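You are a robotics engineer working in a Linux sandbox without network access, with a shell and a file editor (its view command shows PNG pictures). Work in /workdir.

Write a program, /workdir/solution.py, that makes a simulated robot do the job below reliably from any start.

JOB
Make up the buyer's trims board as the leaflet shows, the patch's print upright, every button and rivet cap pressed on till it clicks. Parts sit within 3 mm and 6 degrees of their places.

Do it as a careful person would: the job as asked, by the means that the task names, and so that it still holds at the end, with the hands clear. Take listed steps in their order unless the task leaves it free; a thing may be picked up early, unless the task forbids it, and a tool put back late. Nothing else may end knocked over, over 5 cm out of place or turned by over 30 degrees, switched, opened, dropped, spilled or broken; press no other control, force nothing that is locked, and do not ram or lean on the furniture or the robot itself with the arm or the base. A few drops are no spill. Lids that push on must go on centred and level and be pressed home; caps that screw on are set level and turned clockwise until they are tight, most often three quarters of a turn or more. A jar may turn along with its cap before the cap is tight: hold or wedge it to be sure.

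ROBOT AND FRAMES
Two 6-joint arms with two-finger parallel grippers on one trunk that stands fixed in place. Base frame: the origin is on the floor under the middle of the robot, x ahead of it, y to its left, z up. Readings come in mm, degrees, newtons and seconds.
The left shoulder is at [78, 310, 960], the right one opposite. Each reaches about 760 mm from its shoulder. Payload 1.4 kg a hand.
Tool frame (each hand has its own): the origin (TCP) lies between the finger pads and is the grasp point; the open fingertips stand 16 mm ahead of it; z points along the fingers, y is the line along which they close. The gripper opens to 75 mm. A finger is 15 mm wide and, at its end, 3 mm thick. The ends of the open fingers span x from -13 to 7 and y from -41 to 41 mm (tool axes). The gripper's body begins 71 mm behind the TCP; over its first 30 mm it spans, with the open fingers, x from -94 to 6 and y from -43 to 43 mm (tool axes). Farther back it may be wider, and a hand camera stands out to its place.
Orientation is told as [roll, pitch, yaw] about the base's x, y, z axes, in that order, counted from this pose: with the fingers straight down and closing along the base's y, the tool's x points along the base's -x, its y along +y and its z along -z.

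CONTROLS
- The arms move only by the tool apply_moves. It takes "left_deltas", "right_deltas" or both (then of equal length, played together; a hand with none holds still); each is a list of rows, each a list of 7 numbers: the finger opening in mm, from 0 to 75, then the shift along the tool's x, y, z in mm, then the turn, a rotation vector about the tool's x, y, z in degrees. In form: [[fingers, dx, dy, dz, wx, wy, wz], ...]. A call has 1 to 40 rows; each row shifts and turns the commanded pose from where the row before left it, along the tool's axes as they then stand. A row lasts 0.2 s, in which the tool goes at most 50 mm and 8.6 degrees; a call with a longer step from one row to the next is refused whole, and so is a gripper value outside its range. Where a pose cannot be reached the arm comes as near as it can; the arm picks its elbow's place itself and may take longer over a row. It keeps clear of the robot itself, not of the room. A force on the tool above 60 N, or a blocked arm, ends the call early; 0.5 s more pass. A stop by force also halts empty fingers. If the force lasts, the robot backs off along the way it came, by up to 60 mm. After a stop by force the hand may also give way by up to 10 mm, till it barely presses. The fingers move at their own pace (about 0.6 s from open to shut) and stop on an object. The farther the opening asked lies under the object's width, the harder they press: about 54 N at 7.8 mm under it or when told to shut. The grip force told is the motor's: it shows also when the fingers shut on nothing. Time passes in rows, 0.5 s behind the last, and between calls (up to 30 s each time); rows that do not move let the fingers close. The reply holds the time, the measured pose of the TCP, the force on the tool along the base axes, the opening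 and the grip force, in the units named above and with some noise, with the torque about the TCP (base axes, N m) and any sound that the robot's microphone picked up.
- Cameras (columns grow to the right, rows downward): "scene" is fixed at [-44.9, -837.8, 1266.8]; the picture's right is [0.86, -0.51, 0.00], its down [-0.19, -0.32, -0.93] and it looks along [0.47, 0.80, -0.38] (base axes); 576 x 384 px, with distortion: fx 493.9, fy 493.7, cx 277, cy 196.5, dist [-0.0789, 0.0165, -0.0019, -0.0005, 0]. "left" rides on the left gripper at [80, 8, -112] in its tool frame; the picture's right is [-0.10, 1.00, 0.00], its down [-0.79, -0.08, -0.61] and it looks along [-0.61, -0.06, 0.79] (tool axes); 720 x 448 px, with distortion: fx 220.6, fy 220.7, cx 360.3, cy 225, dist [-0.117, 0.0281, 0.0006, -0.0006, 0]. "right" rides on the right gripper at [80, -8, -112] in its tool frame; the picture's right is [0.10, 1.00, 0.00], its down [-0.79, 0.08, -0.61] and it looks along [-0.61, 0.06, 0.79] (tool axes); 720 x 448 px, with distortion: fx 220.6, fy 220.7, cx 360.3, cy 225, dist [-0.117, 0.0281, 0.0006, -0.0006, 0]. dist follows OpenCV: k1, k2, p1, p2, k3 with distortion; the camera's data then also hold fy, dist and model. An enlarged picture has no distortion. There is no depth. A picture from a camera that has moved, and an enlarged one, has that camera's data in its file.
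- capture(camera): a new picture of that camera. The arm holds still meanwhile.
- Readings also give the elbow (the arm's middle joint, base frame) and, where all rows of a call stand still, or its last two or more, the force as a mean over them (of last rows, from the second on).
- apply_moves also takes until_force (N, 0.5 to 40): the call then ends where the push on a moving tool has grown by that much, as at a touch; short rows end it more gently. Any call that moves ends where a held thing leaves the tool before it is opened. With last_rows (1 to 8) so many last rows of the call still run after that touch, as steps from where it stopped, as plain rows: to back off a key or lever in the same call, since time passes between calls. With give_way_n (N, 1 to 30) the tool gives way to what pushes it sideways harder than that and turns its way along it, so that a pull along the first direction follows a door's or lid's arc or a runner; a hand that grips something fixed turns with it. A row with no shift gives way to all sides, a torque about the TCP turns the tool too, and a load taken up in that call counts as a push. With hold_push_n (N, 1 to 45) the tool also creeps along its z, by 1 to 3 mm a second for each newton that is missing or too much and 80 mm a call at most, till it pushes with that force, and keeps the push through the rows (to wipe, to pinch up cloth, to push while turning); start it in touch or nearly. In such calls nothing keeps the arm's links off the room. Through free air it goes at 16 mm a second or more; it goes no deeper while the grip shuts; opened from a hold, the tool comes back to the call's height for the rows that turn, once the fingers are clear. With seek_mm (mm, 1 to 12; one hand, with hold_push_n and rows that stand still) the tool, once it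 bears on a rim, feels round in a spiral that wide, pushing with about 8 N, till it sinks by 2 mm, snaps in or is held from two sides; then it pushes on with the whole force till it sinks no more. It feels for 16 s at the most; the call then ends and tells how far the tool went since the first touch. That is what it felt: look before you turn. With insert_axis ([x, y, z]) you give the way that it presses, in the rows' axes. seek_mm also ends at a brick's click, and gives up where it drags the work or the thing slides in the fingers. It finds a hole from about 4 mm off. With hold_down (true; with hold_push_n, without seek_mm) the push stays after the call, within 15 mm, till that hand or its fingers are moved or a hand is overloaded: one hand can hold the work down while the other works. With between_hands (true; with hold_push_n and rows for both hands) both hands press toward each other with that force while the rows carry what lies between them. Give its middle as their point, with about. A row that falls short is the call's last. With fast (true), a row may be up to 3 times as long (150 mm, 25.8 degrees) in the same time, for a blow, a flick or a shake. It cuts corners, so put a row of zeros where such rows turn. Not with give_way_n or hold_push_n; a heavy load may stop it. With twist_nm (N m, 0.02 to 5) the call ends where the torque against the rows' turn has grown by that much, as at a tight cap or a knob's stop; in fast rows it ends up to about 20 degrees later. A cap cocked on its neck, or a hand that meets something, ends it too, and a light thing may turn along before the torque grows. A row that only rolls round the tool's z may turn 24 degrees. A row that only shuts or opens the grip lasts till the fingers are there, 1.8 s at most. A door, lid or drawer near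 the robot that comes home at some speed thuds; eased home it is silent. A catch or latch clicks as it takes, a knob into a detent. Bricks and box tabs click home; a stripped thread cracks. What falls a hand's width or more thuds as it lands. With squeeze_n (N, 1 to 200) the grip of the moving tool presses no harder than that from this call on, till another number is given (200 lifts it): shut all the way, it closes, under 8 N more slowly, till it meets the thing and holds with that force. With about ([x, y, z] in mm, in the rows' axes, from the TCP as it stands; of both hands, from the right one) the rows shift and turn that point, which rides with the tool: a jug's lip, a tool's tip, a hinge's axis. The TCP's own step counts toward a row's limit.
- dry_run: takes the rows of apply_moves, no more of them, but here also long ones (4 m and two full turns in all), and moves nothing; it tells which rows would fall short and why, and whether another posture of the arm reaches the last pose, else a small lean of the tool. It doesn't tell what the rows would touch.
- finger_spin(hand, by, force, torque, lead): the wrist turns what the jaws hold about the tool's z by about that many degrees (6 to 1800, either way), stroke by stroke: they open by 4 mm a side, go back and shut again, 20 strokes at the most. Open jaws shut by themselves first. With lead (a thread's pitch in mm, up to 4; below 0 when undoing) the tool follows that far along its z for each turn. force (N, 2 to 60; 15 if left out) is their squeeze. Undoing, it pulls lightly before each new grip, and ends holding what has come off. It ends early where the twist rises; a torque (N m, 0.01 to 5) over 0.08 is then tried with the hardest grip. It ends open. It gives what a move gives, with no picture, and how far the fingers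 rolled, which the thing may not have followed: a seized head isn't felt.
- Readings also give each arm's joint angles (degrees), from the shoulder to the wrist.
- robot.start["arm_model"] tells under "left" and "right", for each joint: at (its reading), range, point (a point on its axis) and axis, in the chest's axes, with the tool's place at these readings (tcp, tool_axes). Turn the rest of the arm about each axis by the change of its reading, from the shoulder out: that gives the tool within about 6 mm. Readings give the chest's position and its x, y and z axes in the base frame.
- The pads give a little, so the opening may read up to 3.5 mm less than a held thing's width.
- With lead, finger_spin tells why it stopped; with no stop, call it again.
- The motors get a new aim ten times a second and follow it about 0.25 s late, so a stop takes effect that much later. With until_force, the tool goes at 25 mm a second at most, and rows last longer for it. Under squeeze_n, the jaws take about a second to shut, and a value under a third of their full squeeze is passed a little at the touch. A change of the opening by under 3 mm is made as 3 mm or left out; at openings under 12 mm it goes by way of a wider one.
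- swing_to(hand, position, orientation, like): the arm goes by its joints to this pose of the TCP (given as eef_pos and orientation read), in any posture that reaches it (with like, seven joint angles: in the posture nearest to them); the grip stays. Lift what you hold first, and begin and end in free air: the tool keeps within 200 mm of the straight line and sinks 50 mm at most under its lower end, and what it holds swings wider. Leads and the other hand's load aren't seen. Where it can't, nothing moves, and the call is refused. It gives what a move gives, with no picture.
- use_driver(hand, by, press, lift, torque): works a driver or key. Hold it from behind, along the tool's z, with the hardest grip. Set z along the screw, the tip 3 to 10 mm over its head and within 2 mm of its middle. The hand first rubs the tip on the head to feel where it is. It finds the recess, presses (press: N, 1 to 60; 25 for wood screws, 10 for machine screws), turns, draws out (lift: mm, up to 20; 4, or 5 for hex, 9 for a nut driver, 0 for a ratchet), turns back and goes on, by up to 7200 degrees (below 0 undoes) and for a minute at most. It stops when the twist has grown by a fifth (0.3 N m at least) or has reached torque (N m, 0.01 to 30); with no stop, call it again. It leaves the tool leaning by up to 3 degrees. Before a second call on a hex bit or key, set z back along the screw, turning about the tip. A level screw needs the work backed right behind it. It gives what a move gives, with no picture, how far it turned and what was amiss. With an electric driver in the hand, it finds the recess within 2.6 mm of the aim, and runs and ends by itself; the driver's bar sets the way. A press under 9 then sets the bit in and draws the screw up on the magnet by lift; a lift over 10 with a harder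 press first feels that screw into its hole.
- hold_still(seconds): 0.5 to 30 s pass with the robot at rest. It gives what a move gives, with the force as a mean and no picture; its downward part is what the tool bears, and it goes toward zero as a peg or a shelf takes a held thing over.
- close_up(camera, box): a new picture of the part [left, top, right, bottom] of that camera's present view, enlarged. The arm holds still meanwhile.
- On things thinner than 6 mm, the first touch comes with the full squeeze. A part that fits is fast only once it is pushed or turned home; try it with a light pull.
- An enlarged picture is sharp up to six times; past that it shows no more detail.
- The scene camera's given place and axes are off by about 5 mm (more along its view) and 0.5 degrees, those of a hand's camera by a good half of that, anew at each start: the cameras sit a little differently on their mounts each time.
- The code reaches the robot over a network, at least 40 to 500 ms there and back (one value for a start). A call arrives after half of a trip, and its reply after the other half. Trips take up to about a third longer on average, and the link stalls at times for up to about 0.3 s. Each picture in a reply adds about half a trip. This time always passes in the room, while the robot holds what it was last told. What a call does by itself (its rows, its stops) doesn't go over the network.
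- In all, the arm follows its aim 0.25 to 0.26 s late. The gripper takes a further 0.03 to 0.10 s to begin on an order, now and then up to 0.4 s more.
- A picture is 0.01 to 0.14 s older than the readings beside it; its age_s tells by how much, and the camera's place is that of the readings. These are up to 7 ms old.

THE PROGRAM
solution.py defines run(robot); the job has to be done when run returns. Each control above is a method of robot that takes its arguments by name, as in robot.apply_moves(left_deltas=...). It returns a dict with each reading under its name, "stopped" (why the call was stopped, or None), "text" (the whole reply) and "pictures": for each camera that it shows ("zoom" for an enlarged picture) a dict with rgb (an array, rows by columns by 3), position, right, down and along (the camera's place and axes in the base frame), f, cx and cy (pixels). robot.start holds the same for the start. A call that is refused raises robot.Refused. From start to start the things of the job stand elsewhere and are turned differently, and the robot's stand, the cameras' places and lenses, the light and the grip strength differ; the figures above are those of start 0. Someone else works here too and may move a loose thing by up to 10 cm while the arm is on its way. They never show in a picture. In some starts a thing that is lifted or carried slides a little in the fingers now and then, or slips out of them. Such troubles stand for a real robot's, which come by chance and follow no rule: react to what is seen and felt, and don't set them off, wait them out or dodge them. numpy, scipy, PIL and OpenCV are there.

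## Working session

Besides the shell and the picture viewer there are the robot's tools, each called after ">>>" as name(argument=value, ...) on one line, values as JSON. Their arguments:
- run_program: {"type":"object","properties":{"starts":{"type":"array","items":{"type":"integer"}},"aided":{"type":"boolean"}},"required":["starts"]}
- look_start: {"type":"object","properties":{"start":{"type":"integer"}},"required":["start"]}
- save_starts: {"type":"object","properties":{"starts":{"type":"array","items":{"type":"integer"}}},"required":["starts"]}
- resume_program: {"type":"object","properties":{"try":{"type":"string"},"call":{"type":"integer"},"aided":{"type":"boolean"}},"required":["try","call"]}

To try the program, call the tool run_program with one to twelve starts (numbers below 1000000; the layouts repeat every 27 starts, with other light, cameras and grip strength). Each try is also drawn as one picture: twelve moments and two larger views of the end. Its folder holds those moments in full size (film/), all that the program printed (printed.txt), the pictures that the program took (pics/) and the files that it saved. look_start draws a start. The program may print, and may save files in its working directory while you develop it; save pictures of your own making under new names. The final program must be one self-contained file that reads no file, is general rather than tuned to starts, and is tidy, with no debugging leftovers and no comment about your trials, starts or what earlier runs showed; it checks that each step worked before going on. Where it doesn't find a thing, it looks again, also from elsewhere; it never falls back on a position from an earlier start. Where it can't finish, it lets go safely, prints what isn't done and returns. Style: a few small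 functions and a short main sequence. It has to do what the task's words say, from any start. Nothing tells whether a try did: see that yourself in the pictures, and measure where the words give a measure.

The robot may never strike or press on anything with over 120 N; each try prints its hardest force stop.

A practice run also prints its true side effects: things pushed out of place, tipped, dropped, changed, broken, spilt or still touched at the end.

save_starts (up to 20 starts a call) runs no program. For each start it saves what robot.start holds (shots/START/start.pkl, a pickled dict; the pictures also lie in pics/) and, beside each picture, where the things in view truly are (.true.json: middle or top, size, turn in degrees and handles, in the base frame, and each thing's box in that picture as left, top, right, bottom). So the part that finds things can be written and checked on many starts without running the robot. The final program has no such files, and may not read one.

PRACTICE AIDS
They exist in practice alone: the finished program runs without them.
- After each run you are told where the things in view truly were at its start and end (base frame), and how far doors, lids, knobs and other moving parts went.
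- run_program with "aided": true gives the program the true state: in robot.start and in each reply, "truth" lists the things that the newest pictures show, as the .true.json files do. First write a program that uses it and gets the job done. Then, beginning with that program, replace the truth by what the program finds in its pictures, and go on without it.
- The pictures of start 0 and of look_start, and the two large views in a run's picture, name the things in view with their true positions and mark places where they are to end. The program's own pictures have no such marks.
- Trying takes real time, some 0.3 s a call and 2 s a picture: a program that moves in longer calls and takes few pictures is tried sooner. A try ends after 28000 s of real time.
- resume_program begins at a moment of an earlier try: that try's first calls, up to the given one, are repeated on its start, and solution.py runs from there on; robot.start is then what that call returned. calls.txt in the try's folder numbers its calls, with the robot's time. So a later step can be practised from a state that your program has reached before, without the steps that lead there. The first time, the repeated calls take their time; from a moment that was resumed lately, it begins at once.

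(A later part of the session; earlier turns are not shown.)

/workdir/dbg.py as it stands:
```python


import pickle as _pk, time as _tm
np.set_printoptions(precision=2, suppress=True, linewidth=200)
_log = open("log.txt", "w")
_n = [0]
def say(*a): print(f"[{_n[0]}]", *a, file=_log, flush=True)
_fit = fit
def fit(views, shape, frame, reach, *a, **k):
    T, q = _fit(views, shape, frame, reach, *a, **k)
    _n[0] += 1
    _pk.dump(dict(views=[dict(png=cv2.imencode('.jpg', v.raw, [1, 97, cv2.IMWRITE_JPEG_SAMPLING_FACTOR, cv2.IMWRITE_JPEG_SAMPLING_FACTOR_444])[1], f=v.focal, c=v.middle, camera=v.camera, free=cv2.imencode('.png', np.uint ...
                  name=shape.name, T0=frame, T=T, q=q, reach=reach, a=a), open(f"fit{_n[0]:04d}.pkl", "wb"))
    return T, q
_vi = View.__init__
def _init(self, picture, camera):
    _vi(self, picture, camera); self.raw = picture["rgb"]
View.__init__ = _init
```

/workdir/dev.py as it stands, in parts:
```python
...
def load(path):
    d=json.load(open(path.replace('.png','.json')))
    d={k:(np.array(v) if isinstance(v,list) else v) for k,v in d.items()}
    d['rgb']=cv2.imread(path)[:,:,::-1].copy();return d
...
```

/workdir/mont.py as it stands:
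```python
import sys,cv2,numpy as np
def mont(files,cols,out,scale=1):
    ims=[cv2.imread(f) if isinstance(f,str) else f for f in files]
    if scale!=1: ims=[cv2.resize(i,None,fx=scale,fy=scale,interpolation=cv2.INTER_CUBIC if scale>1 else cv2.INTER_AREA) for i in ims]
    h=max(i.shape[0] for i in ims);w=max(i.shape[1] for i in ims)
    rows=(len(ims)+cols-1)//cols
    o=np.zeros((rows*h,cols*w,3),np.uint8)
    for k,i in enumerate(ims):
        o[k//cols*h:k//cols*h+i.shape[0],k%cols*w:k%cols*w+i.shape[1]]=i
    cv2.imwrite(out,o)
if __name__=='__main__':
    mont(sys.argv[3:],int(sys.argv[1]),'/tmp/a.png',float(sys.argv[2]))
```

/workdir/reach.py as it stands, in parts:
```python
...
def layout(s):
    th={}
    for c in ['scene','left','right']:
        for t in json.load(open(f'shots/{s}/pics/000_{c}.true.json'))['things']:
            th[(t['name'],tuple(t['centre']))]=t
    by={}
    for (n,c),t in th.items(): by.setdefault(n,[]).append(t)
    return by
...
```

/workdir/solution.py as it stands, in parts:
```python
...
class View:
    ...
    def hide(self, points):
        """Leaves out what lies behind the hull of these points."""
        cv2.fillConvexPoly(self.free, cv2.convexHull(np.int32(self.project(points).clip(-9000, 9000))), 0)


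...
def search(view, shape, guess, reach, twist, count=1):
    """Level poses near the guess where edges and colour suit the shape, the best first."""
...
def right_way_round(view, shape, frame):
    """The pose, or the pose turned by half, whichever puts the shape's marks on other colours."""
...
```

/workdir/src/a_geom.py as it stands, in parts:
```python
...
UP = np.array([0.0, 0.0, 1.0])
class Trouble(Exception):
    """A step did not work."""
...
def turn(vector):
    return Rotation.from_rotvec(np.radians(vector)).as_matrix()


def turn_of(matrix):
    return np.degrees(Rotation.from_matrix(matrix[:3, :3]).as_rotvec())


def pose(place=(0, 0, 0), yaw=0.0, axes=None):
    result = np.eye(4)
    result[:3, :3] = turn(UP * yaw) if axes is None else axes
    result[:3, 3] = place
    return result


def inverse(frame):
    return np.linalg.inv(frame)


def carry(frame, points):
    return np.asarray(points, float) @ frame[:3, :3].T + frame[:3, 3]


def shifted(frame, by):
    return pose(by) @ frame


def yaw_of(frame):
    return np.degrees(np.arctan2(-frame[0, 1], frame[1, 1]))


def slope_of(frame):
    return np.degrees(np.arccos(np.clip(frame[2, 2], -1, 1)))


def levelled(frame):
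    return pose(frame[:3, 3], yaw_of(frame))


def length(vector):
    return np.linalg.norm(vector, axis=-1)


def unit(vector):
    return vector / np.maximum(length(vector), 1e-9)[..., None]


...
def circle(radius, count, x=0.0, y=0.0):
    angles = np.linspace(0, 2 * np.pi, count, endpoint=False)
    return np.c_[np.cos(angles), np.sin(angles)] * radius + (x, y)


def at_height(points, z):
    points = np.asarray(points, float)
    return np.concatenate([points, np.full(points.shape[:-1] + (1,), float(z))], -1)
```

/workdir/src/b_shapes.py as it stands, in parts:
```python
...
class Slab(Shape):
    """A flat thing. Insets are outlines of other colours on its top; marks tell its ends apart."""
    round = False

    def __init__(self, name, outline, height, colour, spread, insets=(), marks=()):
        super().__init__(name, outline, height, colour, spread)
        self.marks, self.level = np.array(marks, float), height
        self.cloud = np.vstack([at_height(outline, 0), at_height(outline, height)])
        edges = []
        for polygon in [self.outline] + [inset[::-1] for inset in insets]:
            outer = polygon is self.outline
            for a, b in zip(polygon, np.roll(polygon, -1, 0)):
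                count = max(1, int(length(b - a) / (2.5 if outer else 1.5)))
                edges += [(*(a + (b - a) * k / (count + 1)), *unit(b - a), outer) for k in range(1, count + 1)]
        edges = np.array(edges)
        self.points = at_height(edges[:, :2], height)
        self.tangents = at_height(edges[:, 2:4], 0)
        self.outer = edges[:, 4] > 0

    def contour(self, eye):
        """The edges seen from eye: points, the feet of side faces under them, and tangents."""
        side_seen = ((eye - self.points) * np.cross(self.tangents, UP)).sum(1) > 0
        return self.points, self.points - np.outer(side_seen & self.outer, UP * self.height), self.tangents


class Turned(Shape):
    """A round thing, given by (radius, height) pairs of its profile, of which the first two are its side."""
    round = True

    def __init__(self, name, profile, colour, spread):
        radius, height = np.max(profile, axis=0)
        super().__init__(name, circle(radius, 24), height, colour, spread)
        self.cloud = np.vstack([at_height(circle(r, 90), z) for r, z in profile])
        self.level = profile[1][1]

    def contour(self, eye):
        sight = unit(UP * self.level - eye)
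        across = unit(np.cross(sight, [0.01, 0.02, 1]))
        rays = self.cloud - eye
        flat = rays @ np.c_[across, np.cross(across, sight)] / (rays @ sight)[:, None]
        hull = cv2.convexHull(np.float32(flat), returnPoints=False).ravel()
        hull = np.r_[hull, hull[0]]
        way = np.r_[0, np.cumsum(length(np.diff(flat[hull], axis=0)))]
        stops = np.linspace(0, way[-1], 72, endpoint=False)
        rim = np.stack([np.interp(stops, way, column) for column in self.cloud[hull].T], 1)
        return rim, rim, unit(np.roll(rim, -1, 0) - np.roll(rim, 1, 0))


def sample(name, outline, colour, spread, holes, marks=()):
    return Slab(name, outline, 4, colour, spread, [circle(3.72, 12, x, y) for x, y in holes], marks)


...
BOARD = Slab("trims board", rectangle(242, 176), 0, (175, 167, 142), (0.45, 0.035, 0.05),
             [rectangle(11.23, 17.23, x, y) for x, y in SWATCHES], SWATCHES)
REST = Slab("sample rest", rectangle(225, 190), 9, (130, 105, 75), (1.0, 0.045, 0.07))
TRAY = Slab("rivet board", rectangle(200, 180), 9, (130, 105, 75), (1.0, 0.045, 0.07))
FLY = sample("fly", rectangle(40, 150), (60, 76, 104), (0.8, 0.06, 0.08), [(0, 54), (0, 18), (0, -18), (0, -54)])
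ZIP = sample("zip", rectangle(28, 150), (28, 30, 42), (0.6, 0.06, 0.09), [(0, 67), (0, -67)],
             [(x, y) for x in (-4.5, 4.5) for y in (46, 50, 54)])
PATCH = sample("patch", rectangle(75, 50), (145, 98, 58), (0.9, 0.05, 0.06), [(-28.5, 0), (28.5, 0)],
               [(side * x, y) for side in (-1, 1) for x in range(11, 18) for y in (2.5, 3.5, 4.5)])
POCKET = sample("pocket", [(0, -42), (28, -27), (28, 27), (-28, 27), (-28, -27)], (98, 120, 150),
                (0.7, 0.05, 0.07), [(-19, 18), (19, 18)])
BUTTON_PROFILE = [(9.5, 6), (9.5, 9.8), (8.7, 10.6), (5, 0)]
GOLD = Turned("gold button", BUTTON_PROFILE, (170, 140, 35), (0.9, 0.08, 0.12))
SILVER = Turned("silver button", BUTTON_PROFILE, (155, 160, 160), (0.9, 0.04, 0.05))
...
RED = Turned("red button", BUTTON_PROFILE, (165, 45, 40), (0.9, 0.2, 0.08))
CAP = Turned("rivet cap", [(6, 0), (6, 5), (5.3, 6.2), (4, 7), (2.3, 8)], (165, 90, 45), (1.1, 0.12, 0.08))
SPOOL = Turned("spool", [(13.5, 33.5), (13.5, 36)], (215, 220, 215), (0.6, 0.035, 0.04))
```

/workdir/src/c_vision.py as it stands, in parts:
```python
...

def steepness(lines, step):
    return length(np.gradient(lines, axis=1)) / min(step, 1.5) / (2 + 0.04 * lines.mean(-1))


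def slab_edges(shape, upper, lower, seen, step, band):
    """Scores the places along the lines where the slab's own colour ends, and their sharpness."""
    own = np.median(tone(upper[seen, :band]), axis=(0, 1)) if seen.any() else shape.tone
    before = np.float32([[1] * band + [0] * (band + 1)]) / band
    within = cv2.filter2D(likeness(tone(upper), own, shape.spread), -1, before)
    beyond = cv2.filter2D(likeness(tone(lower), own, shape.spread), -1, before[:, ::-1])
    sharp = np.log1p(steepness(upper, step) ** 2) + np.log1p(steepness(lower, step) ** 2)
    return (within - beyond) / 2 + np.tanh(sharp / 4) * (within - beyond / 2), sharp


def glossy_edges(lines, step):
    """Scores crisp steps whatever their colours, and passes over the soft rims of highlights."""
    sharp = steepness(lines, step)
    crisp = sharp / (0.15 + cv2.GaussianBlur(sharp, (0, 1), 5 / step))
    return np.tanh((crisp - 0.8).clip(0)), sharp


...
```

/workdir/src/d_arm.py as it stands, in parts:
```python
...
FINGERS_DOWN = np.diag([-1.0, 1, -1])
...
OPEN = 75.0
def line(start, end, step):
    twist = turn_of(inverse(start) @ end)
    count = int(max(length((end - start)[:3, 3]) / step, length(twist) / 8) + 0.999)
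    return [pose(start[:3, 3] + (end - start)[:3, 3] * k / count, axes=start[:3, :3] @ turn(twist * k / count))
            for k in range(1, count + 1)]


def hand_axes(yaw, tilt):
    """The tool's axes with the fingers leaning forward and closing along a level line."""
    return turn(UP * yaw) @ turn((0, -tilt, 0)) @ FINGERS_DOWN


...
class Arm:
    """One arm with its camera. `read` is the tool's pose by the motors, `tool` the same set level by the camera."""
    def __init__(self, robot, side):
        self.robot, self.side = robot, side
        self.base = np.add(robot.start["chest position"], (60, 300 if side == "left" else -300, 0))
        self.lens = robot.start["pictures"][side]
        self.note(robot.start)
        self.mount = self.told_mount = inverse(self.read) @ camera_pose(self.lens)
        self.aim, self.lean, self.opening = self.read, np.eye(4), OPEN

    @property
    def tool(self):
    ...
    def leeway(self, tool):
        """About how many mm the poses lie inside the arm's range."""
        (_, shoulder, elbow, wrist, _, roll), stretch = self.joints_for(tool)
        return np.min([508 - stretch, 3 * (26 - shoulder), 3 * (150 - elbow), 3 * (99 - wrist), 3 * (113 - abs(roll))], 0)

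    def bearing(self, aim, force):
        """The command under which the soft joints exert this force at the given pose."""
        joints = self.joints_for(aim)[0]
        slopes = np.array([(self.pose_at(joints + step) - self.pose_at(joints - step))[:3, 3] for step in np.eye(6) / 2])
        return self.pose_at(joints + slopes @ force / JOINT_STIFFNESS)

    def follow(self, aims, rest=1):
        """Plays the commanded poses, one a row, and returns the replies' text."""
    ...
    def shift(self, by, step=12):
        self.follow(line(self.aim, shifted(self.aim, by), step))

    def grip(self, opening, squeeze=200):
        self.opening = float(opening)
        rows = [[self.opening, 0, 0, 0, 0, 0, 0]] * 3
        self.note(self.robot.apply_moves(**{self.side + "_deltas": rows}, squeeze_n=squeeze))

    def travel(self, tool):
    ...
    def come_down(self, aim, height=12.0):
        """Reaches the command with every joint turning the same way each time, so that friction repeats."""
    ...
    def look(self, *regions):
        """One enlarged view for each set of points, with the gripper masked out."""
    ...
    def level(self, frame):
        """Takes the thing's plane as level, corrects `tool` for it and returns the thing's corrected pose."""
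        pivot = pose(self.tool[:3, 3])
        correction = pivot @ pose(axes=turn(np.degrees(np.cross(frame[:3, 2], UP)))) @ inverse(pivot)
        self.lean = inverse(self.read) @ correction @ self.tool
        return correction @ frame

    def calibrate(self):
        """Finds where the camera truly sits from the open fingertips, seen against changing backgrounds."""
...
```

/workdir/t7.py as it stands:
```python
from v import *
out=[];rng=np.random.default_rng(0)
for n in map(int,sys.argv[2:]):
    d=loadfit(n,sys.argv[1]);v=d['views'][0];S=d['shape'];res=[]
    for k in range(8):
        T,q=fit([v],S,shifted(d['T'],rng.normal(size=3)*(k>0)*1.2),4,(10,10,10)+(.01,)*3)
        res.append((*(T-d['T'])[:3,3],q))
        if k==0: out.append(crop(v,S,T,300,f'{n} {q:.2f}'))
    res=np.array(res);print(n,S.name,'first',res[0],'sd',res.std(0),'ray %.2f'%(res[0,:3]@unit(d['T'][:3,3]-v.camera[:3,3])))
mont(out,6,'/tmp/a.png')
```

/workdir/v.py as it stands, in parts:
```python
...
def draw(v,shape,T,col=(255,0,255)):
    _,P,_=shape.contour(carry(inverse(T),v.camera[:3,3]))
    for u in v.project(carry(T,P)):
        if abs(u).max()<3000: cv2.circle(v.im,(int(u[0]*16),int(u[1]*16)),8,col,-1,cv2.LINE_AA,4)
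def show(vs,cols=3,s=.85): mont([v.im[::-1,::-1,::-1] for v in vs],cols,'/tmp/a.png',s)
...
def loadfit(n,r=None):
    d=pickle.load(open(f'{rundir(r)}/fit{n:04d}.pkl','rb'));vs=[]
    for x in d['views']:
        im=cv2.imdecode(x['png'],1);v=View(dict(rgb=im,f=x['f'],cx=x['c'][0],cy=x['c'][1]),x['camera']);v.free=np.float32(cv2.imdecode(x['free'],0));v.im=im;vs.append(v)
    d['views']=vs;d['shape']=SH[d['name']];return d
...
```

```bash
cd /workdir && grep -n "def layout" -A14 reach.py; python3 -c "
import pickle
s=pickle.load(open('shots/0/start.pkl','rb'))
for j in s['arm_model']['right']['joints'] if 'joints' in s['arm_model']['right'] else [s['arm_model']['right']]: print(j)
" | cut -c1-400
```

```text
21:def layout(s):
22-    th={}
23-    for c in ['scene','left','right']:
24-        for t in json.load(open(f'shots/{s}/pics/000_{c}.true.json'))['things']:
25-            th[(t['name'],tuple(t['centre']))]=t
26-    by={}
27-    for (n,c),t in th.items(): by.setdefault(n,[]).append(t)
28-    return by
29-if __name__=='__main__':
30-    print(ik('left',np.array([398.9, 131.9, 901.8]),ori([-0.2, -0.3, -0.1])))
31-    print(ik('left',np.array([458.6,207.5,890.3]),ori([0.3, 0.5, -50])))
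32-    print(ik('right',np.array([513.5,-134.4,841.7]),ori([0.5, -0.7, 0])))
33-    S={'button fly sample':((-94.5,1),90,30),'zip sample':((-39.7,6),90,30),'waistband patch':((56,55.5),0,15),'pocket sample':((22.7,-31),90,10)}
34-    T=np.arange(-15,41,5)
35-    for s in range(27):
{'at': [-39.81, 23.29, 0.0, 81.09, 75.1, 90.69, -39.68], 'range': [[-148.0, 173.0], [-88.0, 118.0], [0.0, 0.0], [2.0, 175.0], [-88.0, 88.0], [2.0, 178.0], [-118.0, 118.0]], 'point': [[60.0, -300.0, -40.9], [75.4, -312.8, 0.0], [75.4, -312.8, 0.0], [155.6, -379.6, 242.5], [349.3, -541.1, 239.8], [380.1, -566.8, 166.1], [349.8, -542.1, 130.5]], 'axis': [[0.0, 0.0, 1.0], [0.6403, 0.7682, 0.0], [0.0, 
```

```bash
cd /workdir && python3 - <<'E'
s=open('/workdir/src/c_vision.py').read()
s=s.replace('''def steepness(lines, step):
    return length(np.gradient(lines, axis=1)) / min(step, 1.5) / (2 + 0.04 * lines.mean(-1))
''','''def steepness(lines, step):
    return length(np.gradient(lines, axis=1)) / min(step, 1.5)
''')
s=s.replace("sharp = np.log1p(steepness(upper, step) ** 2) + np.log1p(steepness(lower, step) ** 2)","sharp = sum(np.log1p((steepness(lines, step) / (2 + 0.04 * lines.mean(-1))) ** 2) for lines in (upper, lower))")
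s=s.replace("crisp = sharp / (0.15 + cv2","crisp = sharp / (0.7 + cv2")
open('/workdir/src/c_vision.py','w').write(s)
E
python3 t8.py; python3 t7.py 019 4 8 24 42 44 46 49 63 104 120 128 145 153 | cut -c1-60
```

```text
rivet cap [5.7  6.51 7.   2.41 8.22] rms 0.34 0.15 ray [3.96 2.63 2.48 2.47 2.36 2.61 2.65 2.45 3.87 3.68 2.25 2.18 2.33 2.69 2.93]
red button [ 6.31  9.83  8.72 -0.32] rms 0.37 0.27 ray [-1.02 -0.79 -0.65 -0.92 -0.74 -0.72 -1.26]
spool [32.87] rms 0.35 0.14 ray [1.49 1.59 1.67 1.65 2.28 2.35 1.63]
4 rivet cap first [-1.41 -0.09  2.33  0.99] sd [0.02 0.   0.
8 rivet cap first [-1.81 -0.06  1.78  0.94] sd [0.01 0.   0.
24 rivet cap first [-1.73 -1.29  2.16  1.  ] sd [0.01 0.01 0
42 rivet cap first [-1.35 -1.07  1.6   0.89] sd [0.02 0.01 0
44 rivet cap first [-1.26 -0.97  2.38  0.94] sd [0.01 0.01 0
46 red button first [ 0.72  0.24 -1.24  0.86] sd [0.05 0.01 
49 red button first [ 0.17  0.05 -0.02  0.81] sd [0.04 0.01 
63 red button first [0.1  0.05 0.06 0.89] sd [0.03 0.02 0.03
104 rivet cap first [-1.69 -2.45  1.75  1.  ] sd [0.01 0.01 
120 rivet cap first [-0.6  -1.02  0.69  1.  ] sd [0.02 0.02 
128 spool first [-0.22 -0.08  0.23  0.96] sd [0.   0.   0.01
145 spool first [-1.53 -1.97  2.91  1.  ] sd [0. 0. 0. 0.] r
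153 spool first [-0.25 -0.36  0.48  0.96] sd [0.   0.01 0.01
```

```bash
cd /workdir && python3 - <<'E'
s=open('/workdir/src/b_shapes.py').read()
s=s.replace("[(9.5, 6), (9.5, 9.8), (8.7, 10.6), (5, 0)]","[(9.5, 6.6), (9.5, 10.1), (8.7, 10.9), (5, 0)]").replace("[(6, 0), (6, 5), (5.3, 6.2), (4, 7), (2.3, 8)]","[(6, 0), (6, 5.7), (5.3, 6.5), (4, 7), (2.4, 8.2)]").replace("(13.5, 33.5)","(13.5, 32.9)")
open('/workdir/src/b_shapes.py','w').write(s)
E
cat > plan0.py <<'E'
from v import *
exec(open('/workdir/src/d_arm.py').read())
from reach import layout
class R: start=pickle.load(open('/workdir/shots/0/start.pkl','rb'))
L,Rt=Arm(R,'left'),Arm(R,'right')
def truth(s):
    by=layout(s);b=by['trims board'][0];z=b['centre'][2]-19
    yaw=lambda t:[v for k,v in t.items() if 'turn' in k or 'yaw' in k][0]
    B=pose((*b['centre'][:2],z+11.5),yaw(b));f=by['zip sample'][0]
    Rs=pose((*f['centre'][:2],z),yaw(f))@pose((19,0,0))
    sp=by['sample spool'];Y=pose((*np.mean([t['centre'][:2] for t in sp],0),z),yaw(sp[0]))@pose((0,-50,0))
    return B,Rs,Y,by
if __name__=='__main__':
  PAD=np.array([3,0,12.5]);T=np.arange(0,41,5)
  def tools(F,g): return np.array([pose(F[:3,3]-hand_axes(yaw_of(F)+g,t)@PAD,axes=hand_axes(yaw_of(F)+g,t)) for t in T])
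  def ok(a,F,g): X=tools(F,g);return np.minimum(a.leeway(X),a.leeway(pose(UP*50)@X)+8)>15
  S=[('fly',(-83,0),(-94,6),90),('zip',(-19,0),(-40,6),90),('pat',(62,53),(55,55),0),('poc',(62,-36),(22,-24),90)]
  for s in range(27):
    B,Rs,Y,by=truth(s);o=f'{s:2d} B{B[:2,3].astype(int)} {yaw_of(B):4.0f} R{Rs[:2,3].astype(int)} {yaw_of(Rs):4.0f} Y{Y[:2,3].astype(int)}'
    for n,a,b,g in S:
        p=[ok(L,Rs@pose((*a,19)),g+k) for k in(0,180)];q=[ok(L,B@pose((*b,2)),g+k) for k in(0,180)];r=[ok(Rt,B@pose((*b,2)),g+k) for k in(0,180)]
        d=(p[0]&q[0])|(p[1]&q[1])
        o+=' '+(f'{T[d][0]:3d}' if d.any() else ('P' if not np.any(p) else '-')+('Q' if not np.any(q) else '-')+('r' if np.any(r) else '-'))
    pins=[(-94,60),(-94,-48),(-40,73),(-40,-61),(26,55),(83,55),(92,-6),(92,-54)]
    rr=length(carry(B,at_height(pins,0))[:,:2]-Rt.base[:2]);ry=length(carry(Y,at_height([(-75,-60),(75,-60),(-75,50),(75,50)],0))[:,:2]-Rt.base[:2])
    print(o,' pins r %d-%d'%(rr.min(),rr.max()),'tray %d-%d'%(ry.min(),ry.max()))
E
python3 plan0.py
```

```text
 0 B[541  96]  -95 R[518 409]  -70 Y[ 462 -188]  10  15 PQ-  10  pins r 520-732 tray 333-498
 1 B[448  88]  161 R[546 394]  -84 Y[ 523 -170] -Qr  10 P-r   0  pins r 465-636 tray 421-542
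 2 B[414 114]  163 R[418 424]  -80 Y[ 542 -174]   0   0   0   0  pins r 464-629 tray 444-554
 3 B[590 -61]  -93 R[556 244]  -85 Y[ 494 -358]  35 -Qr PQ- -Qr  pins r 494-680 tray 378-499
 4 B[438 222]  -87 R[338 520] -110 Y[448 -64]   0   0   0   0  pins r 539-755 tray 383-524
 5 B[501  56]  -78 R[430 366]  -65 Y[ 582 -236]   0   5  40  10  pins r 480-665 tray 450-599
 6 B[520  43]  147 R[547 320] -113 Y[ 395 -228] -Qr -Qr  20   0  pins r 496-655 tray 279-409
 7 B[531  94]  -95 R[569 383]  -84 Y[ 509 -177]  15  15 PQ-  10  pins r 511-723 tray 371-552
 8 B[431 125]  167 R[546 397] -100 Y[ 480 -140]  20  10 P-r   0  pins r 478-653 tray 353-539
 9 B[352 -28]   79 R[538 263]  -91 Y[ 372 -297] --r --r P-r --r  pins r 287-505 tray 235-389
10 B[544 -25] -105 R[604 246] -108 Y[ 465 -323]  25  30 PQr  25  pins r 454-665 tray 325-483
11 B[451 104] -176 R[566 389]  -65 Y[ 418 -165]  20  15 P-r  10  pins r 463-664 tray 295-465
12 B[ 562 -124]  -97 R[608 196] -134 Y[ 458 -402] P-r -Qr PQ- -Qr  pins r 446-630 tray 337-484
13 B[502 105]  -87 R[491 417] -127 Y[ 501 -193]  15   5 ---   5  pins r 500-706 tray 362-539
14 B[543 -37]   89 R[626 255] -103 Y[ 512 -317] -Qr --r P-r --r  pins r 454-644 tray 376-525
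15 B[425 101]  164 R[598 345] -111 Y[ 426 -160]  30  25 P-r   5  pins r 458-630 tray 297-479
16 B[450  56]  -88 R[580 342]  -95 Y[ 553 -259]  20  15 P-r   5  pins r 428-635 tray 401-582
17 B[440 125]  175 R[482 431]  -86 Y[ 448 -124]  10   0   0   0  pins r 477-666 tray 368-485
18 B[427 149]   13 R[504 447] -106 Y[ 476 -127] --r --r --- ---  pins r 476-679 tray 358-536
19 B[346 136]  170 R[474 379]  -90 Y[ 434 -209]   0   0   0   0  pins r 441-606 tray 288-474
20 B[450 -10]   13 R[453 260]  -86 Y[ 517 -274] --r --r  10 --r  pins r 380-584 tray 382-531
21 B[403 108]  162 R[366 417]  -87 Y[ 549 -144]   0   0   0   0  pins r 454-616 tray 440-583
22 B[499 137]   -5 R[479 423] -109 Y[ 548 -156]   5   0 ---   0  pins r 523-715 tray 442-574
23 B[544 129]  -95 R[527 422]  -92 Y[ 535 -141]  15  15 PQ-  10  pins r 543-756 tray 412-584
24 B[457  30]   22 R[462 306]  -71 Y[ 544 -247] --r --r   0 --r  pins r 412-612 tray 432-544
25 B[463 100]   -9 R[417 383] -108 Y[ 408 -143]   0   0  10   0  pins r 475-662 tray 297-462
26 B[420 133]   -9 R[400 444]  -89 Y[ 477 -143]   0   0   0   0  pins r 477-654 tray 374-515
```

```bash
cd /workdir
cat > src/e_handle.py <<'E'


# ---------------------------------------------------------------- finding, taking and setting down

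PAD = np.array([3.0, 0, 12.5])
LIFT = 65.0


def surroundings(shape, frame, margin):
    outline = shape.outline + unit(shape.outline) * margin * 1.4
    return carry(frame, np.vstack([at_height(outline, z) for z in (0, shape.height)]))


def glance(arm, shape, frame, margin):
    view = arm.look(surroundings(shape, frame, margin + 3))[0]
    if arm.load and arm.load is not shape:
        view.hide(surroundings(arm.load, arm.tool @ arm.held, 1))
    return view


def spot(view, shape, guess, reach, twist=8):
    """The shape's pose in the view, at most reach from the guess, or None."""
    slack = (10, 10, 10, 0.01, 0.01, 0.01) if shape.round else (30, 30, 30, 3, 3, 20)
    if reach <= 8:
        frame, quality = fit([view], shape, guess, min(reach, shape.width / 4), slack)
        if quality > 0.75:
            return frame
    best, best_quality = None, 0.6
    for candidate in search(view, shape, guess, max(reach, 8), twist, 4):
        frame, quality = fit([view], shape, candidate, min(12, shape.width / 5), slack)
        if quality > best_quality:
            best, best_quality = frame, quality
        if quality > 0.75:
            break
    return best if best is None or twist < 90 else right_way_round(view, shape, best)


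def locate(arm, shape, guess, reach, twist=8):
    frame = spot(glance(arm, shape, guess, reach), shape, guess, reach, twist)
    if frame is None:
        raise Trouble(f"the {shape.name} is not where it was expected")
    return frame


def facing(arm, shape, frame):
    """A round thing counts as turned the way that the arm points."""
    x, y = (frame[:3, 3] - arm.base)[:2]
    return pose(frame[:3, 3], np.degrees(np.arctan2(y, x))) if shape.round else frame


def grip_on(shape, yaw, tilt):
    """The tool's pose in the frame of the thing that it grips."""
    axes = hand_axes(yaw, tilt)
    return pose(shape.grip_point - axes @ PAD, axes=axes)


def home_in(arm, goal, tolerance, points=((0, 0, 16),)):
    """Comes down again and again on the tool pose that goal() sees, till the points miss it by little."""
    aim = goal() @ inverse(arm.lean)
    for count in range(9):
        arm.come_down(aim)
        wanted = goal()
        miss = (carry(wanted, points) - carry(arm.tool, points)) * (1, 1, 0.5)
        size = length(miss).max()
        say('  miss', miss[[0, -1]].ravel() if len(miss) > 1 else miss[0])
        aim = aim @ part_of(inverse(arm.tool) @ wanted, 1 if size > 2 else 0.6)
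        if size < tolerance * (1 + count / 8):
            return aim
    raise Trouble(f"the {arm.side} hand does not come to rest where it should")


def check_load(arm):
    """Measures anew how the load sits in the fingers."""
    shape, frame = arm.load, arm.tool @ arm.held
    if arm.width < shape.width - 5:
        raise Trouble(f"the {shape.name} is not in the fingers")
    slack = (1.5, 1.5, 3, 0.01, 0.01, 0.01) if shape.round else (5, 5, 5, 5, 5, 5)
    frame, quality = fit([glance(arm, shape, frame, 4)], shape, frame, 3, slack)
    arm.held = inverse(arm.tool) @ frame
    say(f'  held q{quality:.2f}', arm.held[:3, 3], turn_of(arm.held[:3, :3] @ FINGERS_DOWN), arm.width)


def take(arm, shape, frame, grip):
    """Picks up the thing, over which the hand already hovers."""
    clearance = shape.height - shape.grip_point[2] + 9

    def goal():
        nonlocal frame
        frame = locate(arm, shape, frame, 8)
        frame = facing(arm, shape, levelled(frame) if shape.round else arm.level(frame))
        return shifted(frame @ grip, UP * clearance)

    arm.grip(min(shape.width + 16, OPEN))
    aim = home_in(arm, goal, 1.2, [(0, side * shape.width / 2, 16) for side in (-1, 1)])
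    arm.come_down(shifted(aim, -UP * clearance), clearance + 12)
    held = inverse(arm.tool) @ locate(arm, shape, frame, 4)
    say('  down', (inverse(held) - grip)[:3, 3])
    arm.grip(0, shape.squeeze)
    arm.load, arm.held = shape, pose(held[:3, 3] * (1, 0, 1), axes=grip[:3, :3].T)
    arm.shift(UP * 15, 3)
    arm.shift(UP * (LIFT - 15))
    check_load(arm)


def lower_onto(arm, target, peg):
    """Lowers the load till its holes are over the pegs; target() tells from a new look where it belongs."""
    shape, hover = arm.load, peg + 2.5

    def goal():
        seat = facing(arm, shape, target())
        check_load(arm)
        return shifted(seat, UP * hover) @ inverse(arm.held)

    for _ in range(5):
        aim = home_in(arm, goal, 0.7, carry(arm.held, shape.holes))
        sink = hover - shape.release_height
        arm.come_down(shifted(aim, -UP * sink), sink + 12)
        miss = carry(inverse(shifted(goal() @ arm.held, -UP * hover)) @ arm.tool @ arm.held, shape.holes) - shape.holes
        say('  lowered', miss[[0, -1]].ravel(), arm.force)
        if miss[:, 2].max() < peg - 2 and length(miss[:, :2]).max() < 2:
            return
    raise Trouble(f"the {shape.name} does not go over its pins")


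def let_go(arm):
    arm.grip(min(arm.width + 12, OPEN))
    arm.load = None
    arm.shift(UP * 15, 3)
E
python3 - <<'E'
import re
s=open('/workdir/src/a_geom.py').read()
s=s.replace('''def yaw_of(''','''def part_of(step, share):
    return pose(step[:3, 3] * share, axes=turn(turn_of(step) * share))


def yaw_of(''')
open('/workdir/src/a_geom.py','w').write(s)
s=open('/workdir/src/d_arm.py').read()
s=s.replace('''    twist = turn_of(inverse(start) @ end)
    count = int(max(length((end - start)[:3, 3]) / step, length(twist) / 8) + 0.999)
    return [pose(start[:3, 3] + (end - start)[:3, 3] * k / count, axes=start[:3, :3] @ turn(twist * k / count))
            for k in range(1, count + 1)]
''','''    way = inverse(start) @ end
    count = int(max(length(way[:3, 3]) / step, length(turn_of(way)) / 8) + 0.999)
    return [start @ part_of(way, k / count) for k in range(1, count + 1)]
''')
s=s.replace('''self.read, np.eye(4), OPEN
''','''self.read, np.eye(4), OPEN
        self.load = self.held = None
''')
open('/workdir/src/d_arm.py','w').write(s.rstrip()+'\n')
s=open('/workdir/src/b_shapes.py').read()
s=s.replace('''    round = False

''','''    round, squeeze, release_height, grip_point = False, 25, 2.5, UP * 2

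''').replace('''    round = True

    def __init__(self, name, profile, colour, spread):
''','''    round, squeeze, release_height, holes = True, 45, 0, np.zeros((1, 3))

    def __init__(self, name, profile, grip_height, colour, spread):
''').replace("self.level = profile[1][1]","self.level, self.grip_point = profile[1][1], UP * grip_height")
s=s.replace('''    return Slab(name, outline, 4, colour, spread, [circle(3.72, 12, x, y) for x, y in holes], marks)
''','''    shape = Slab(name, outline, 4, colour, spread, [circle(3.72, 12, x, y) for x, y in holes], marks)
    shape.holes = at_height(holes, 0)
    return shape
''')
s=s.replace("BUTTON_PROFILE, (","BUTTON_PROFILE, 8.3, (").replace("(2.4, 8.2)], (","(2.4, 8.2)], 4.5, (").replace("(13.5, 36)], (","(13.5, 36)], 28, (")
open('/workdir/src/b_shapes.py','w').write(s)
E
cat >> dbg.py <<'E'
_KNOWN = ("time_s", "_eef_pos", "_orientation", "_contact_force", "_mean force", "_ft_torque", "_grip_width", "_grip_force", "_joint angles", "_elbow", "joints allow", "chest")
_note = Arm.note
def _n2(self, reply):
    odd = [x for x in reply.get("text", "").split("\n") if x.strip() and not any(k in x.split(":")[0] for k in _KNOWN)]
    if odd: say("TEXT", reply.get("time_s"), " | ".join(odd)[:400])
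    return _note(self, reply)
Arm.note = _n2
E
cat > main1.py <<'E'

def run(robot):
    a = Arm(robot, 'right'); l = Arm(robot, 'left')
    a.calibrate(); l.calibrate()
    P = {}
    a.travel(pose((330, -200, 1040), axes=hand_axes(20, 15)))
    v = a.look(np.array([(200, -700, 740), (200, 500, 740), (800, 0, 740)]))[0]
    P[BOARD] = spot(v, BOARD, pose((450, 50, 750)), 300, 90); P[TRAY] = spot(v, TRAY, pose((450, -240, 740), -90), 150, 45)
    a.travel(pose((250, -450, 1000), axes=hand_axes(-30, 10)))
    l.travel(pose((330, 260, 1060), axes=hand_axes(0, 22)))
    v = l.look(np.array([(200, 700, 740), (200, -500, 740), (800, 0, 740)]))[0]
    P[REST] = search(v, POCKET, pose((480, 350, 757), -90), 200, 45)[0] @ pose((-62, 36, -17))
    def stand(arm, S, reach):
        P[S] = arm.level(locate(arm, S, P[S], reach)); return P[S]
    def do(arm, S, ST, slot, seat, yaw, tilt, peg, forces=()):
        say('=====', S.name)
        G = grip_on(S, yaw, tilt); F = facing(arm, S, levelled(P[ST]) @ pose(slot))
        arm.travel(shifted(F @ G, UP * 80))
        if S.round: F = locate(arm, S, stand(arm, ST, 35) @ pose(slot), 10)
        else: F = locate(arm, S, F, 35, 12); P[ST] = levelled(F) @ inverse(pose(slot))
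        take(arm, S, F, G)
        arm.travel(shifted(facing(arm, S, levelled(P[BOARD]) @ pose(seat)) @ G, UP * 80)); stand(arm, BOARD, 35)
        lower_onto(arm, lambda: stand(arm, BOARD, 8) @ pose(seat), peg)
        aim = arm.aim
        for f in forces:
            t = arm.follow(line(arm.aim, arm.bearing(aim, -UP * f), 3), 3); stand(arm, BOARD, 8); check_load(arm)
            say('press', f, arm.force, (inverse(P[BOARD] @ pose(seat)) @ arm.tool @ arm.held)[:3, 3])
            if 'click' in t: break
        arm.follow(line(arm.aim, aim, 5), 3)
        let_go(arm); arm.shift(UP * 40)
        F = stand(arm, BOARD, 8) @ pose(seat); E = inverse(F) @ locate(arm, S, F, 4); say('END', E[:3, 3], turn_of(E)); arm.shift(UP * 30)
    for job in [(l, FLY, REST, (-83, 0, 17), (-94, 6, 0), 90, 5, 9.6), (l, ZIP, REST, (-19, 0, 17), (-40, 6, 0), 90, 5, 9.6),
                (l, PATCH, REST, (62, 53, 17), (55, 55, 0), 180, 5, 9.6), (l, POCKET, REST, (62, -36, 17), (22, -24, 0), 90, 5, 9.6), None,
                (a, CAP, TRAY, (25, -5, 17), (-40, 73, 4), 0, 10, 5.6, (4, 8, 12, 16, 22, 28, 35)), (a, GOLD, TRAY, (25, -60, 17), (-94, 60, 4), 0, 15, 5.6, (4, 8, 12, 16, 22, 28, 35))]:
        if job is None: l.travel(pose((250, 450, 1000), axes=hand_axes(30, 10))); continue
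        try: do(*job)
        except Trouble as e:
            say('TROUBLE', e); let_go(job[0]); job[0].shift(UP * 50)
E
cat > mk.sh <<'E'
cat src/[a-e]_*.py dbg.py main1.py > solution.py
E
sh mk.sh
```

```text
(no output)
```

>>> run_program(starts=[19])

```text
start 19: the program crashed; ended at 51 s after 51 calls; force stops 0; side effects: trims fly is still touched; picture: runs/020_start19/film.png
truly, at the start (base frame, mm): trims board middle [346.0, 136.0, 764.0], turned 170.0 degrees; button fly sample middle [474.0, 463.0, 764.0], turned -90.0 degrees; zip sample middle [474.0, 398.0, 766.0], turned -90.0 degrees; waistband patch middle [527.0, 314.0, 764.0], turned -90.0 degrees; pocket sample middle [432.0, 313.0, 763.0], turned -90.0 degrees; sample spool middle [519.0, -180.0, 772.0], turned -127.0 degrees; sample spool middle [429.0, -300.0, 772.0], turned -127.0 degrees; fly button middle [371.0, -194.0, 767.0], turned -127.0 degrees; fly button middle [430.0, -114.0, 767.0], turned -127.0 degrees; fly button middle [341.0, -234.0, 767.0], turned -127.0 degrees; fly button middle [400.0, -154.0, 767.0], turned -127.0 degrees; rivet cap middle [474.0, -147.0, 766.0], turned -127.0 degrees; rivet cap middle [445.0, -187.0, 766.0], turned -127.0 degrees; rivet cap middle [415.0, -227.0, 766.0], turned -127.0 degrees; rivet cap middle [385.0, -267.0, 766.0], turned -127.0 degrees; rivet cap middle [489.0, -220.0, 766.0], turned -127.0 degrees
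truly, at the end (base frame, mm): trims board middle [346.0, 136.0, 764.0], turned 170.0 degrees; button fly sample middle [467.0, 461.0, 813.0], turned -90.0 degrees; zip sample middle [474.0, 398.0, 766.0], turned -90.0 degrees; waistband patch middle [527.0, 314.0, 764.0], turned -90.0 degrees; pocket sample middle [432.0, 313.0, 763.0], turned -90.0 degrees; sample spool middle [519.0, -180.0, 772.0], turned -127.0 degrees; sample spool middle [429.0, -300.0, 772.0], turned -127.0 degrees; fly button middle [371.0, -194.0, 767.0], turned -127.0 degrees; fly button middle [430.0, -114.0, 767.0], turned -127.0 degrees; fly button middle [341.0, -234.0, 767.0], turned -127.0 degrees; fly button middle [400.0, -154.0, 767.0], turned -127.0 degrees; rivet cap middle [474.0, -147.0, 766.0], turned -127.0 degrees; rivet cap middle [445.0, -187.0, 766.0], turned -127.0 degrees; rivet cap middle [415.0, -227.0, 766.0], turned -127.0 degrees; rivet cap middle [385.0, -267.0, 766.0], turned -127.0 degrees; rivet cap middle [489.0, -220.0, 766.0], turned -127.0 degrees
Traceback (most recent call last):
  File "solution.py", line 737, in run
    try: do(*job)
         ~~^^^^^^
  File "solution.py", line 723, in do
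    arm.travel(shifted(facing(arm, S, levelled(P[BOARD]) @ pose(seat)) @ G, UP * 80)); stand(arm, BOARD, 35)
                                      ~~~~~~~~^^^^^^^^^^
  File "solution.py", line 60, in levelled
    return pose(frame[:3, 3], yaw_of(frame))
                ~~~~~^^^^^^^
TypeError: 'NoneType' object is not subscriptable
```

```bash
cd /workdir; cat $(ls -d runs/* | tail -1)/log.txt | cut -c1-250
```

```text
[5] ===== fly
[8]   miss [-4.69  2.83 -4.41 -4.76  2.82 -4.35]
[9]   miss [-0.3   0.5   0.36 -0.42  0.5   0.47]
[10]   down [ 0.3  -0.04 -1.1 ]
[11]   held q0.95 [ 3.02 -0.14 12.14] [ 2.9   4.39 89.9 ] 39.5
```

```bash
cd /workdir && cat > w.py <<'E'
from v import *
r=sys.argv[1] if sys.argv[1]!='.' else None;vs=[]
for grp in sys.argv[2:]:
    v=None
    for n in grp.split(','):
        d=loadfit(int(n),r);v=v or d['views'][0];draw(v,d['shape'],d['T0'],(255,255,0));draw(v,d['shape'],d['T']);print(n,d['name'],round(d['q'],2),d['T0'][:3,3].round(),round(yaw_of(d['T0'])),d['T'][:3,3].round(),round(yaw_of(d['T'])),round(slope_of(d['T']),1))
    v.im[cv2.dilate(v.free,np.ones((2,2)))>v.free]=(255,0,0);vs.append(v)
show(vs,min(len(vs),2),1)
E
python3 w.py . 1,2,3,4 5 9 11
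```

```text
1 trims board 0.57 [350. 146. 750.] -8 [347. 137. 758.] -9 1.5
2 trims board 0.41 [ 458. -186.  750.] 56 [ 455. -185.  763.] 55 0.8
3 trims board 0.5 [746.  38. 750.] 0 [742.  35. 755.] -2 0.4
4 trims board 0.31 [490. 130. 750.] -4 [472. 116. 760.] -7 2.4
5 rivet board 0.88 [ 450. -200.  740.] -123 [ 448. -203.  743.] -125 1.2
9 fly 0.99 [475. 465. 758.] -87 [475. 465. 758.] -87 0.1
11 fly 0.95 [467. 463. 807.] -87 [468. 463. 808.] -87 1.7
```

View /tmp/a.png

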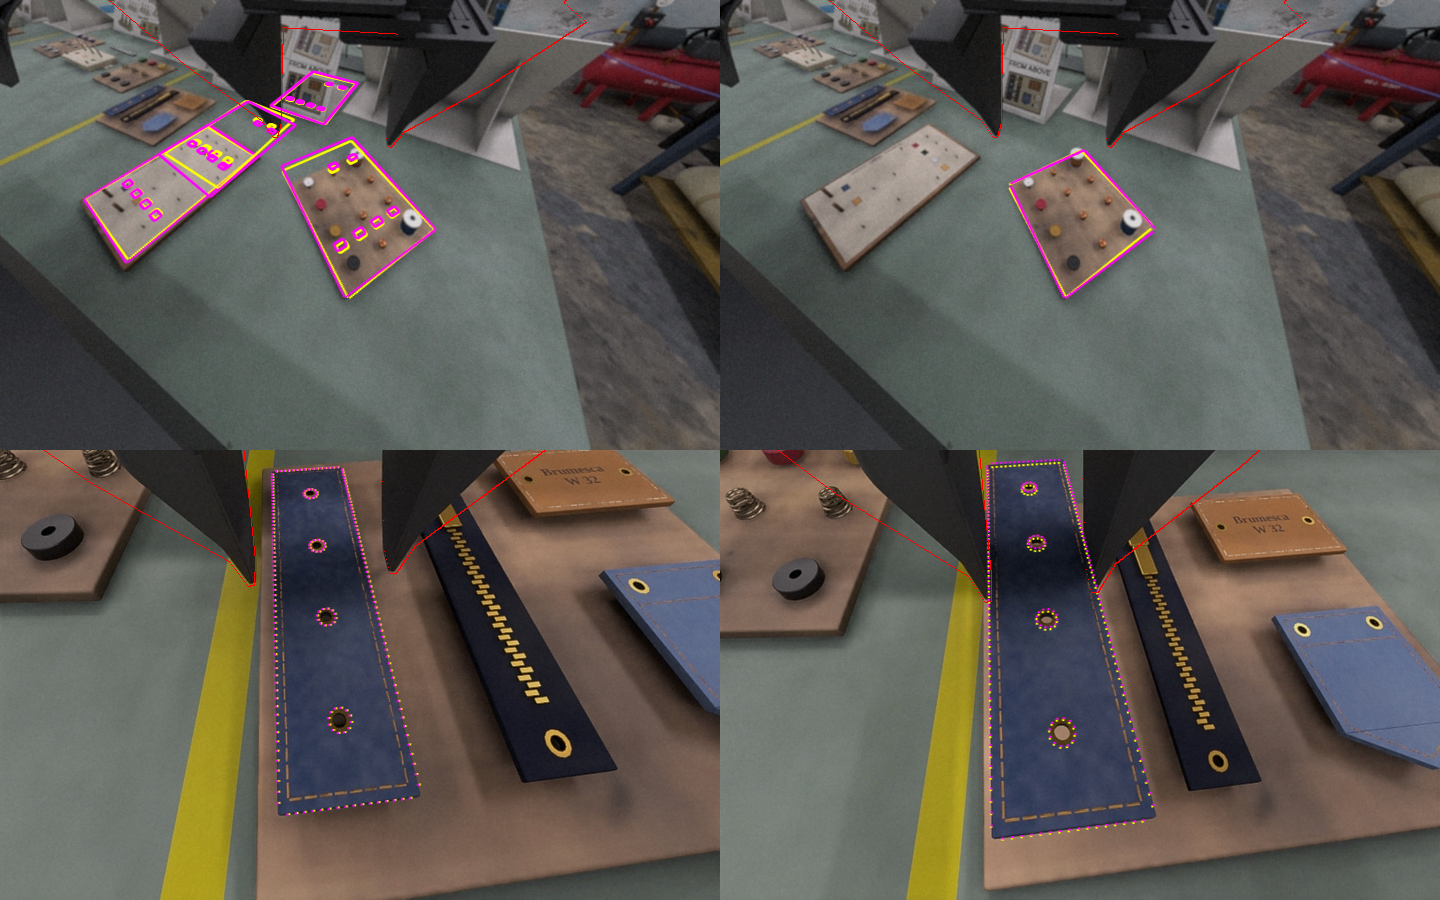

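```bash
cd /workdir && python3 - <<'E'
s=open('/workdir/src/e_handle.py').read()
a=s.index('def spot(');b=s.index('def facing(')
s=s[:a]+'''def candidates(arm, shape, guess, reach, twist):
    """Places where the thing may lie, each with a view that shows it well."""
    view = glance(arm, shape, guess, reach)
    if reach <= 8:
        yield guess, view
    for frame in search(view, shape, guess, max(reach, 8), twist, 4):
        yield frame, view if reach < shape.width else glance(arm, shape, frame, 15)


def locate(arm, shape, guess, reach, twist=8):
    """The thing's pose, looked for within reach of the guess and turned from it by twist at most."""
    slack = (10, 10, 10, 0.01, 0.01, 0.01) if shape.round else (30, 30, 30, 3, 3, 20)
    best, best_quality = None, 0.6
    for frame, view in candidates(arm, shape, guess, reach, twist):
        frame, quality = fit([view], shape, frame, min(reach, shape.width / 4, 12), slack)
        if twist >= 90:
            frame, quality = fit([view], shape, right_way_round(view, shape, frame), 3, slack)
        if quality > best_quality:
            best, best_quality = frame, quality
        if quality > 0.75:
            break
    if best is None:
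        raise Trouble(f"the {shape.name} is not where it was expected")
    return best


'''+s[b:]
open('/workdir/src/e_handle.py','w').write(s)
s=open('/workdir/main1.py').read()
s=s.replace("    v = a.look(np.array([(200, -700, 740), (200, 500, 740), (800, 0, 740)]))[0]\n","").replace("spot(v,","locate(a,")
open('/workdir/main1.py','w').write(s)
E
sh mk.sh
```

```text
(no output)
```

>>> run_program(starts=[19])

```text
start 19: the program ran to its end; ended at 575 s after 400 calls; force stops 0; side effects: trims pocket is still touched; picture: runs/021_start19/film.png
truly, at the start (base frame, mm): trims board middle [346.0, 136.0, 764.0], turned 170.0 degrees; button fly sample middle [474.0, 463.0, 764.0], turned -90.0 degrees; zip sample middle [474.0, 398.0, 766.0], turned -90.0 degrees; waistband patch middle [527.0, 314.0, 764.0], turned -90.0 degrees; pocket sample middle [432.0, 313.0, 763.0], turned -90.0 degrees; sample spool middle [519.0, -180.0, 772.0], turned -127.0 degrees; sample spool middle [429.0, -300.0, 772.0], turned -127.0 degrees; fly button middle [371.0, -194.0, 767.0], turned -127.0 degrees; fly button middle [430.0, -114.0, 767.0], turned -127.0 degrees; fly button middle [341.0, -234.0, 767.0], turned -127.0 degrees; fly button middle [400.0, -154.0, 767.0], turned -127.0 degrees; rivet cap middle [474.0, -147.0, 766.0], turned -127.0 degrees; rivet cap middle [445.0, -187.0, 766.0], turned -127.0 degrees; rivet cap middle [415.0, -227.0, 766.0], turned -127.0 degrees; rivet cap middle [385.0, -267.0, 766.0], turned -127.0 degrees; rivet cap middle [489.0, -220.0, 766.0], turned -127.0 degrees
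truly, at the end (base frame, mm): trims board middle [346.0, 136.0, 764.0], turned 170.0 degrees; button fly sample middle [437.0, 113.0, 759.0], turned 169.0 degrees; zip sample middle [384.0, 124.0, 761.0], turned 169.0 degrees; waistband patch middle [282.0, 92.0, 759.0], turned 170.0 degrees; pocket sample middle [244.0, 446.0, 999.0], turned -63.0 degrees; sample spool middle [517.0, -180.0, 772.0], turned -127.0 degrees; sample spool middle [427.0, -300.0, 772.0], turned -127.0 degrees; fly button middle [428.0, 60.0, 767.0], turned -103.0 degrees; fly button middle [429.0, -114.0, 767.0], turned -127.0 degrees; fly button middle [339.0, -234.0, 767.0], turned -127.0 degrees; fly button middle [399.0, -154.0, 767.0], turned -127.0 degrees; rivet cap middle [473.0, -147.0, 766.0], turned -127.0 degrees; rivet cap middle [443.0, -187.0, 766.0], turned -127.0 degrees; rivet cap middle [372.0, 57.0, 766.0], turned -81.0 degrees; rivet cap middle [383.0, -267.0, 766.0], turned -127.0 degrees; rivet cap middle [487.0, -220.0, 766.0], turned -127.0 degrees
```

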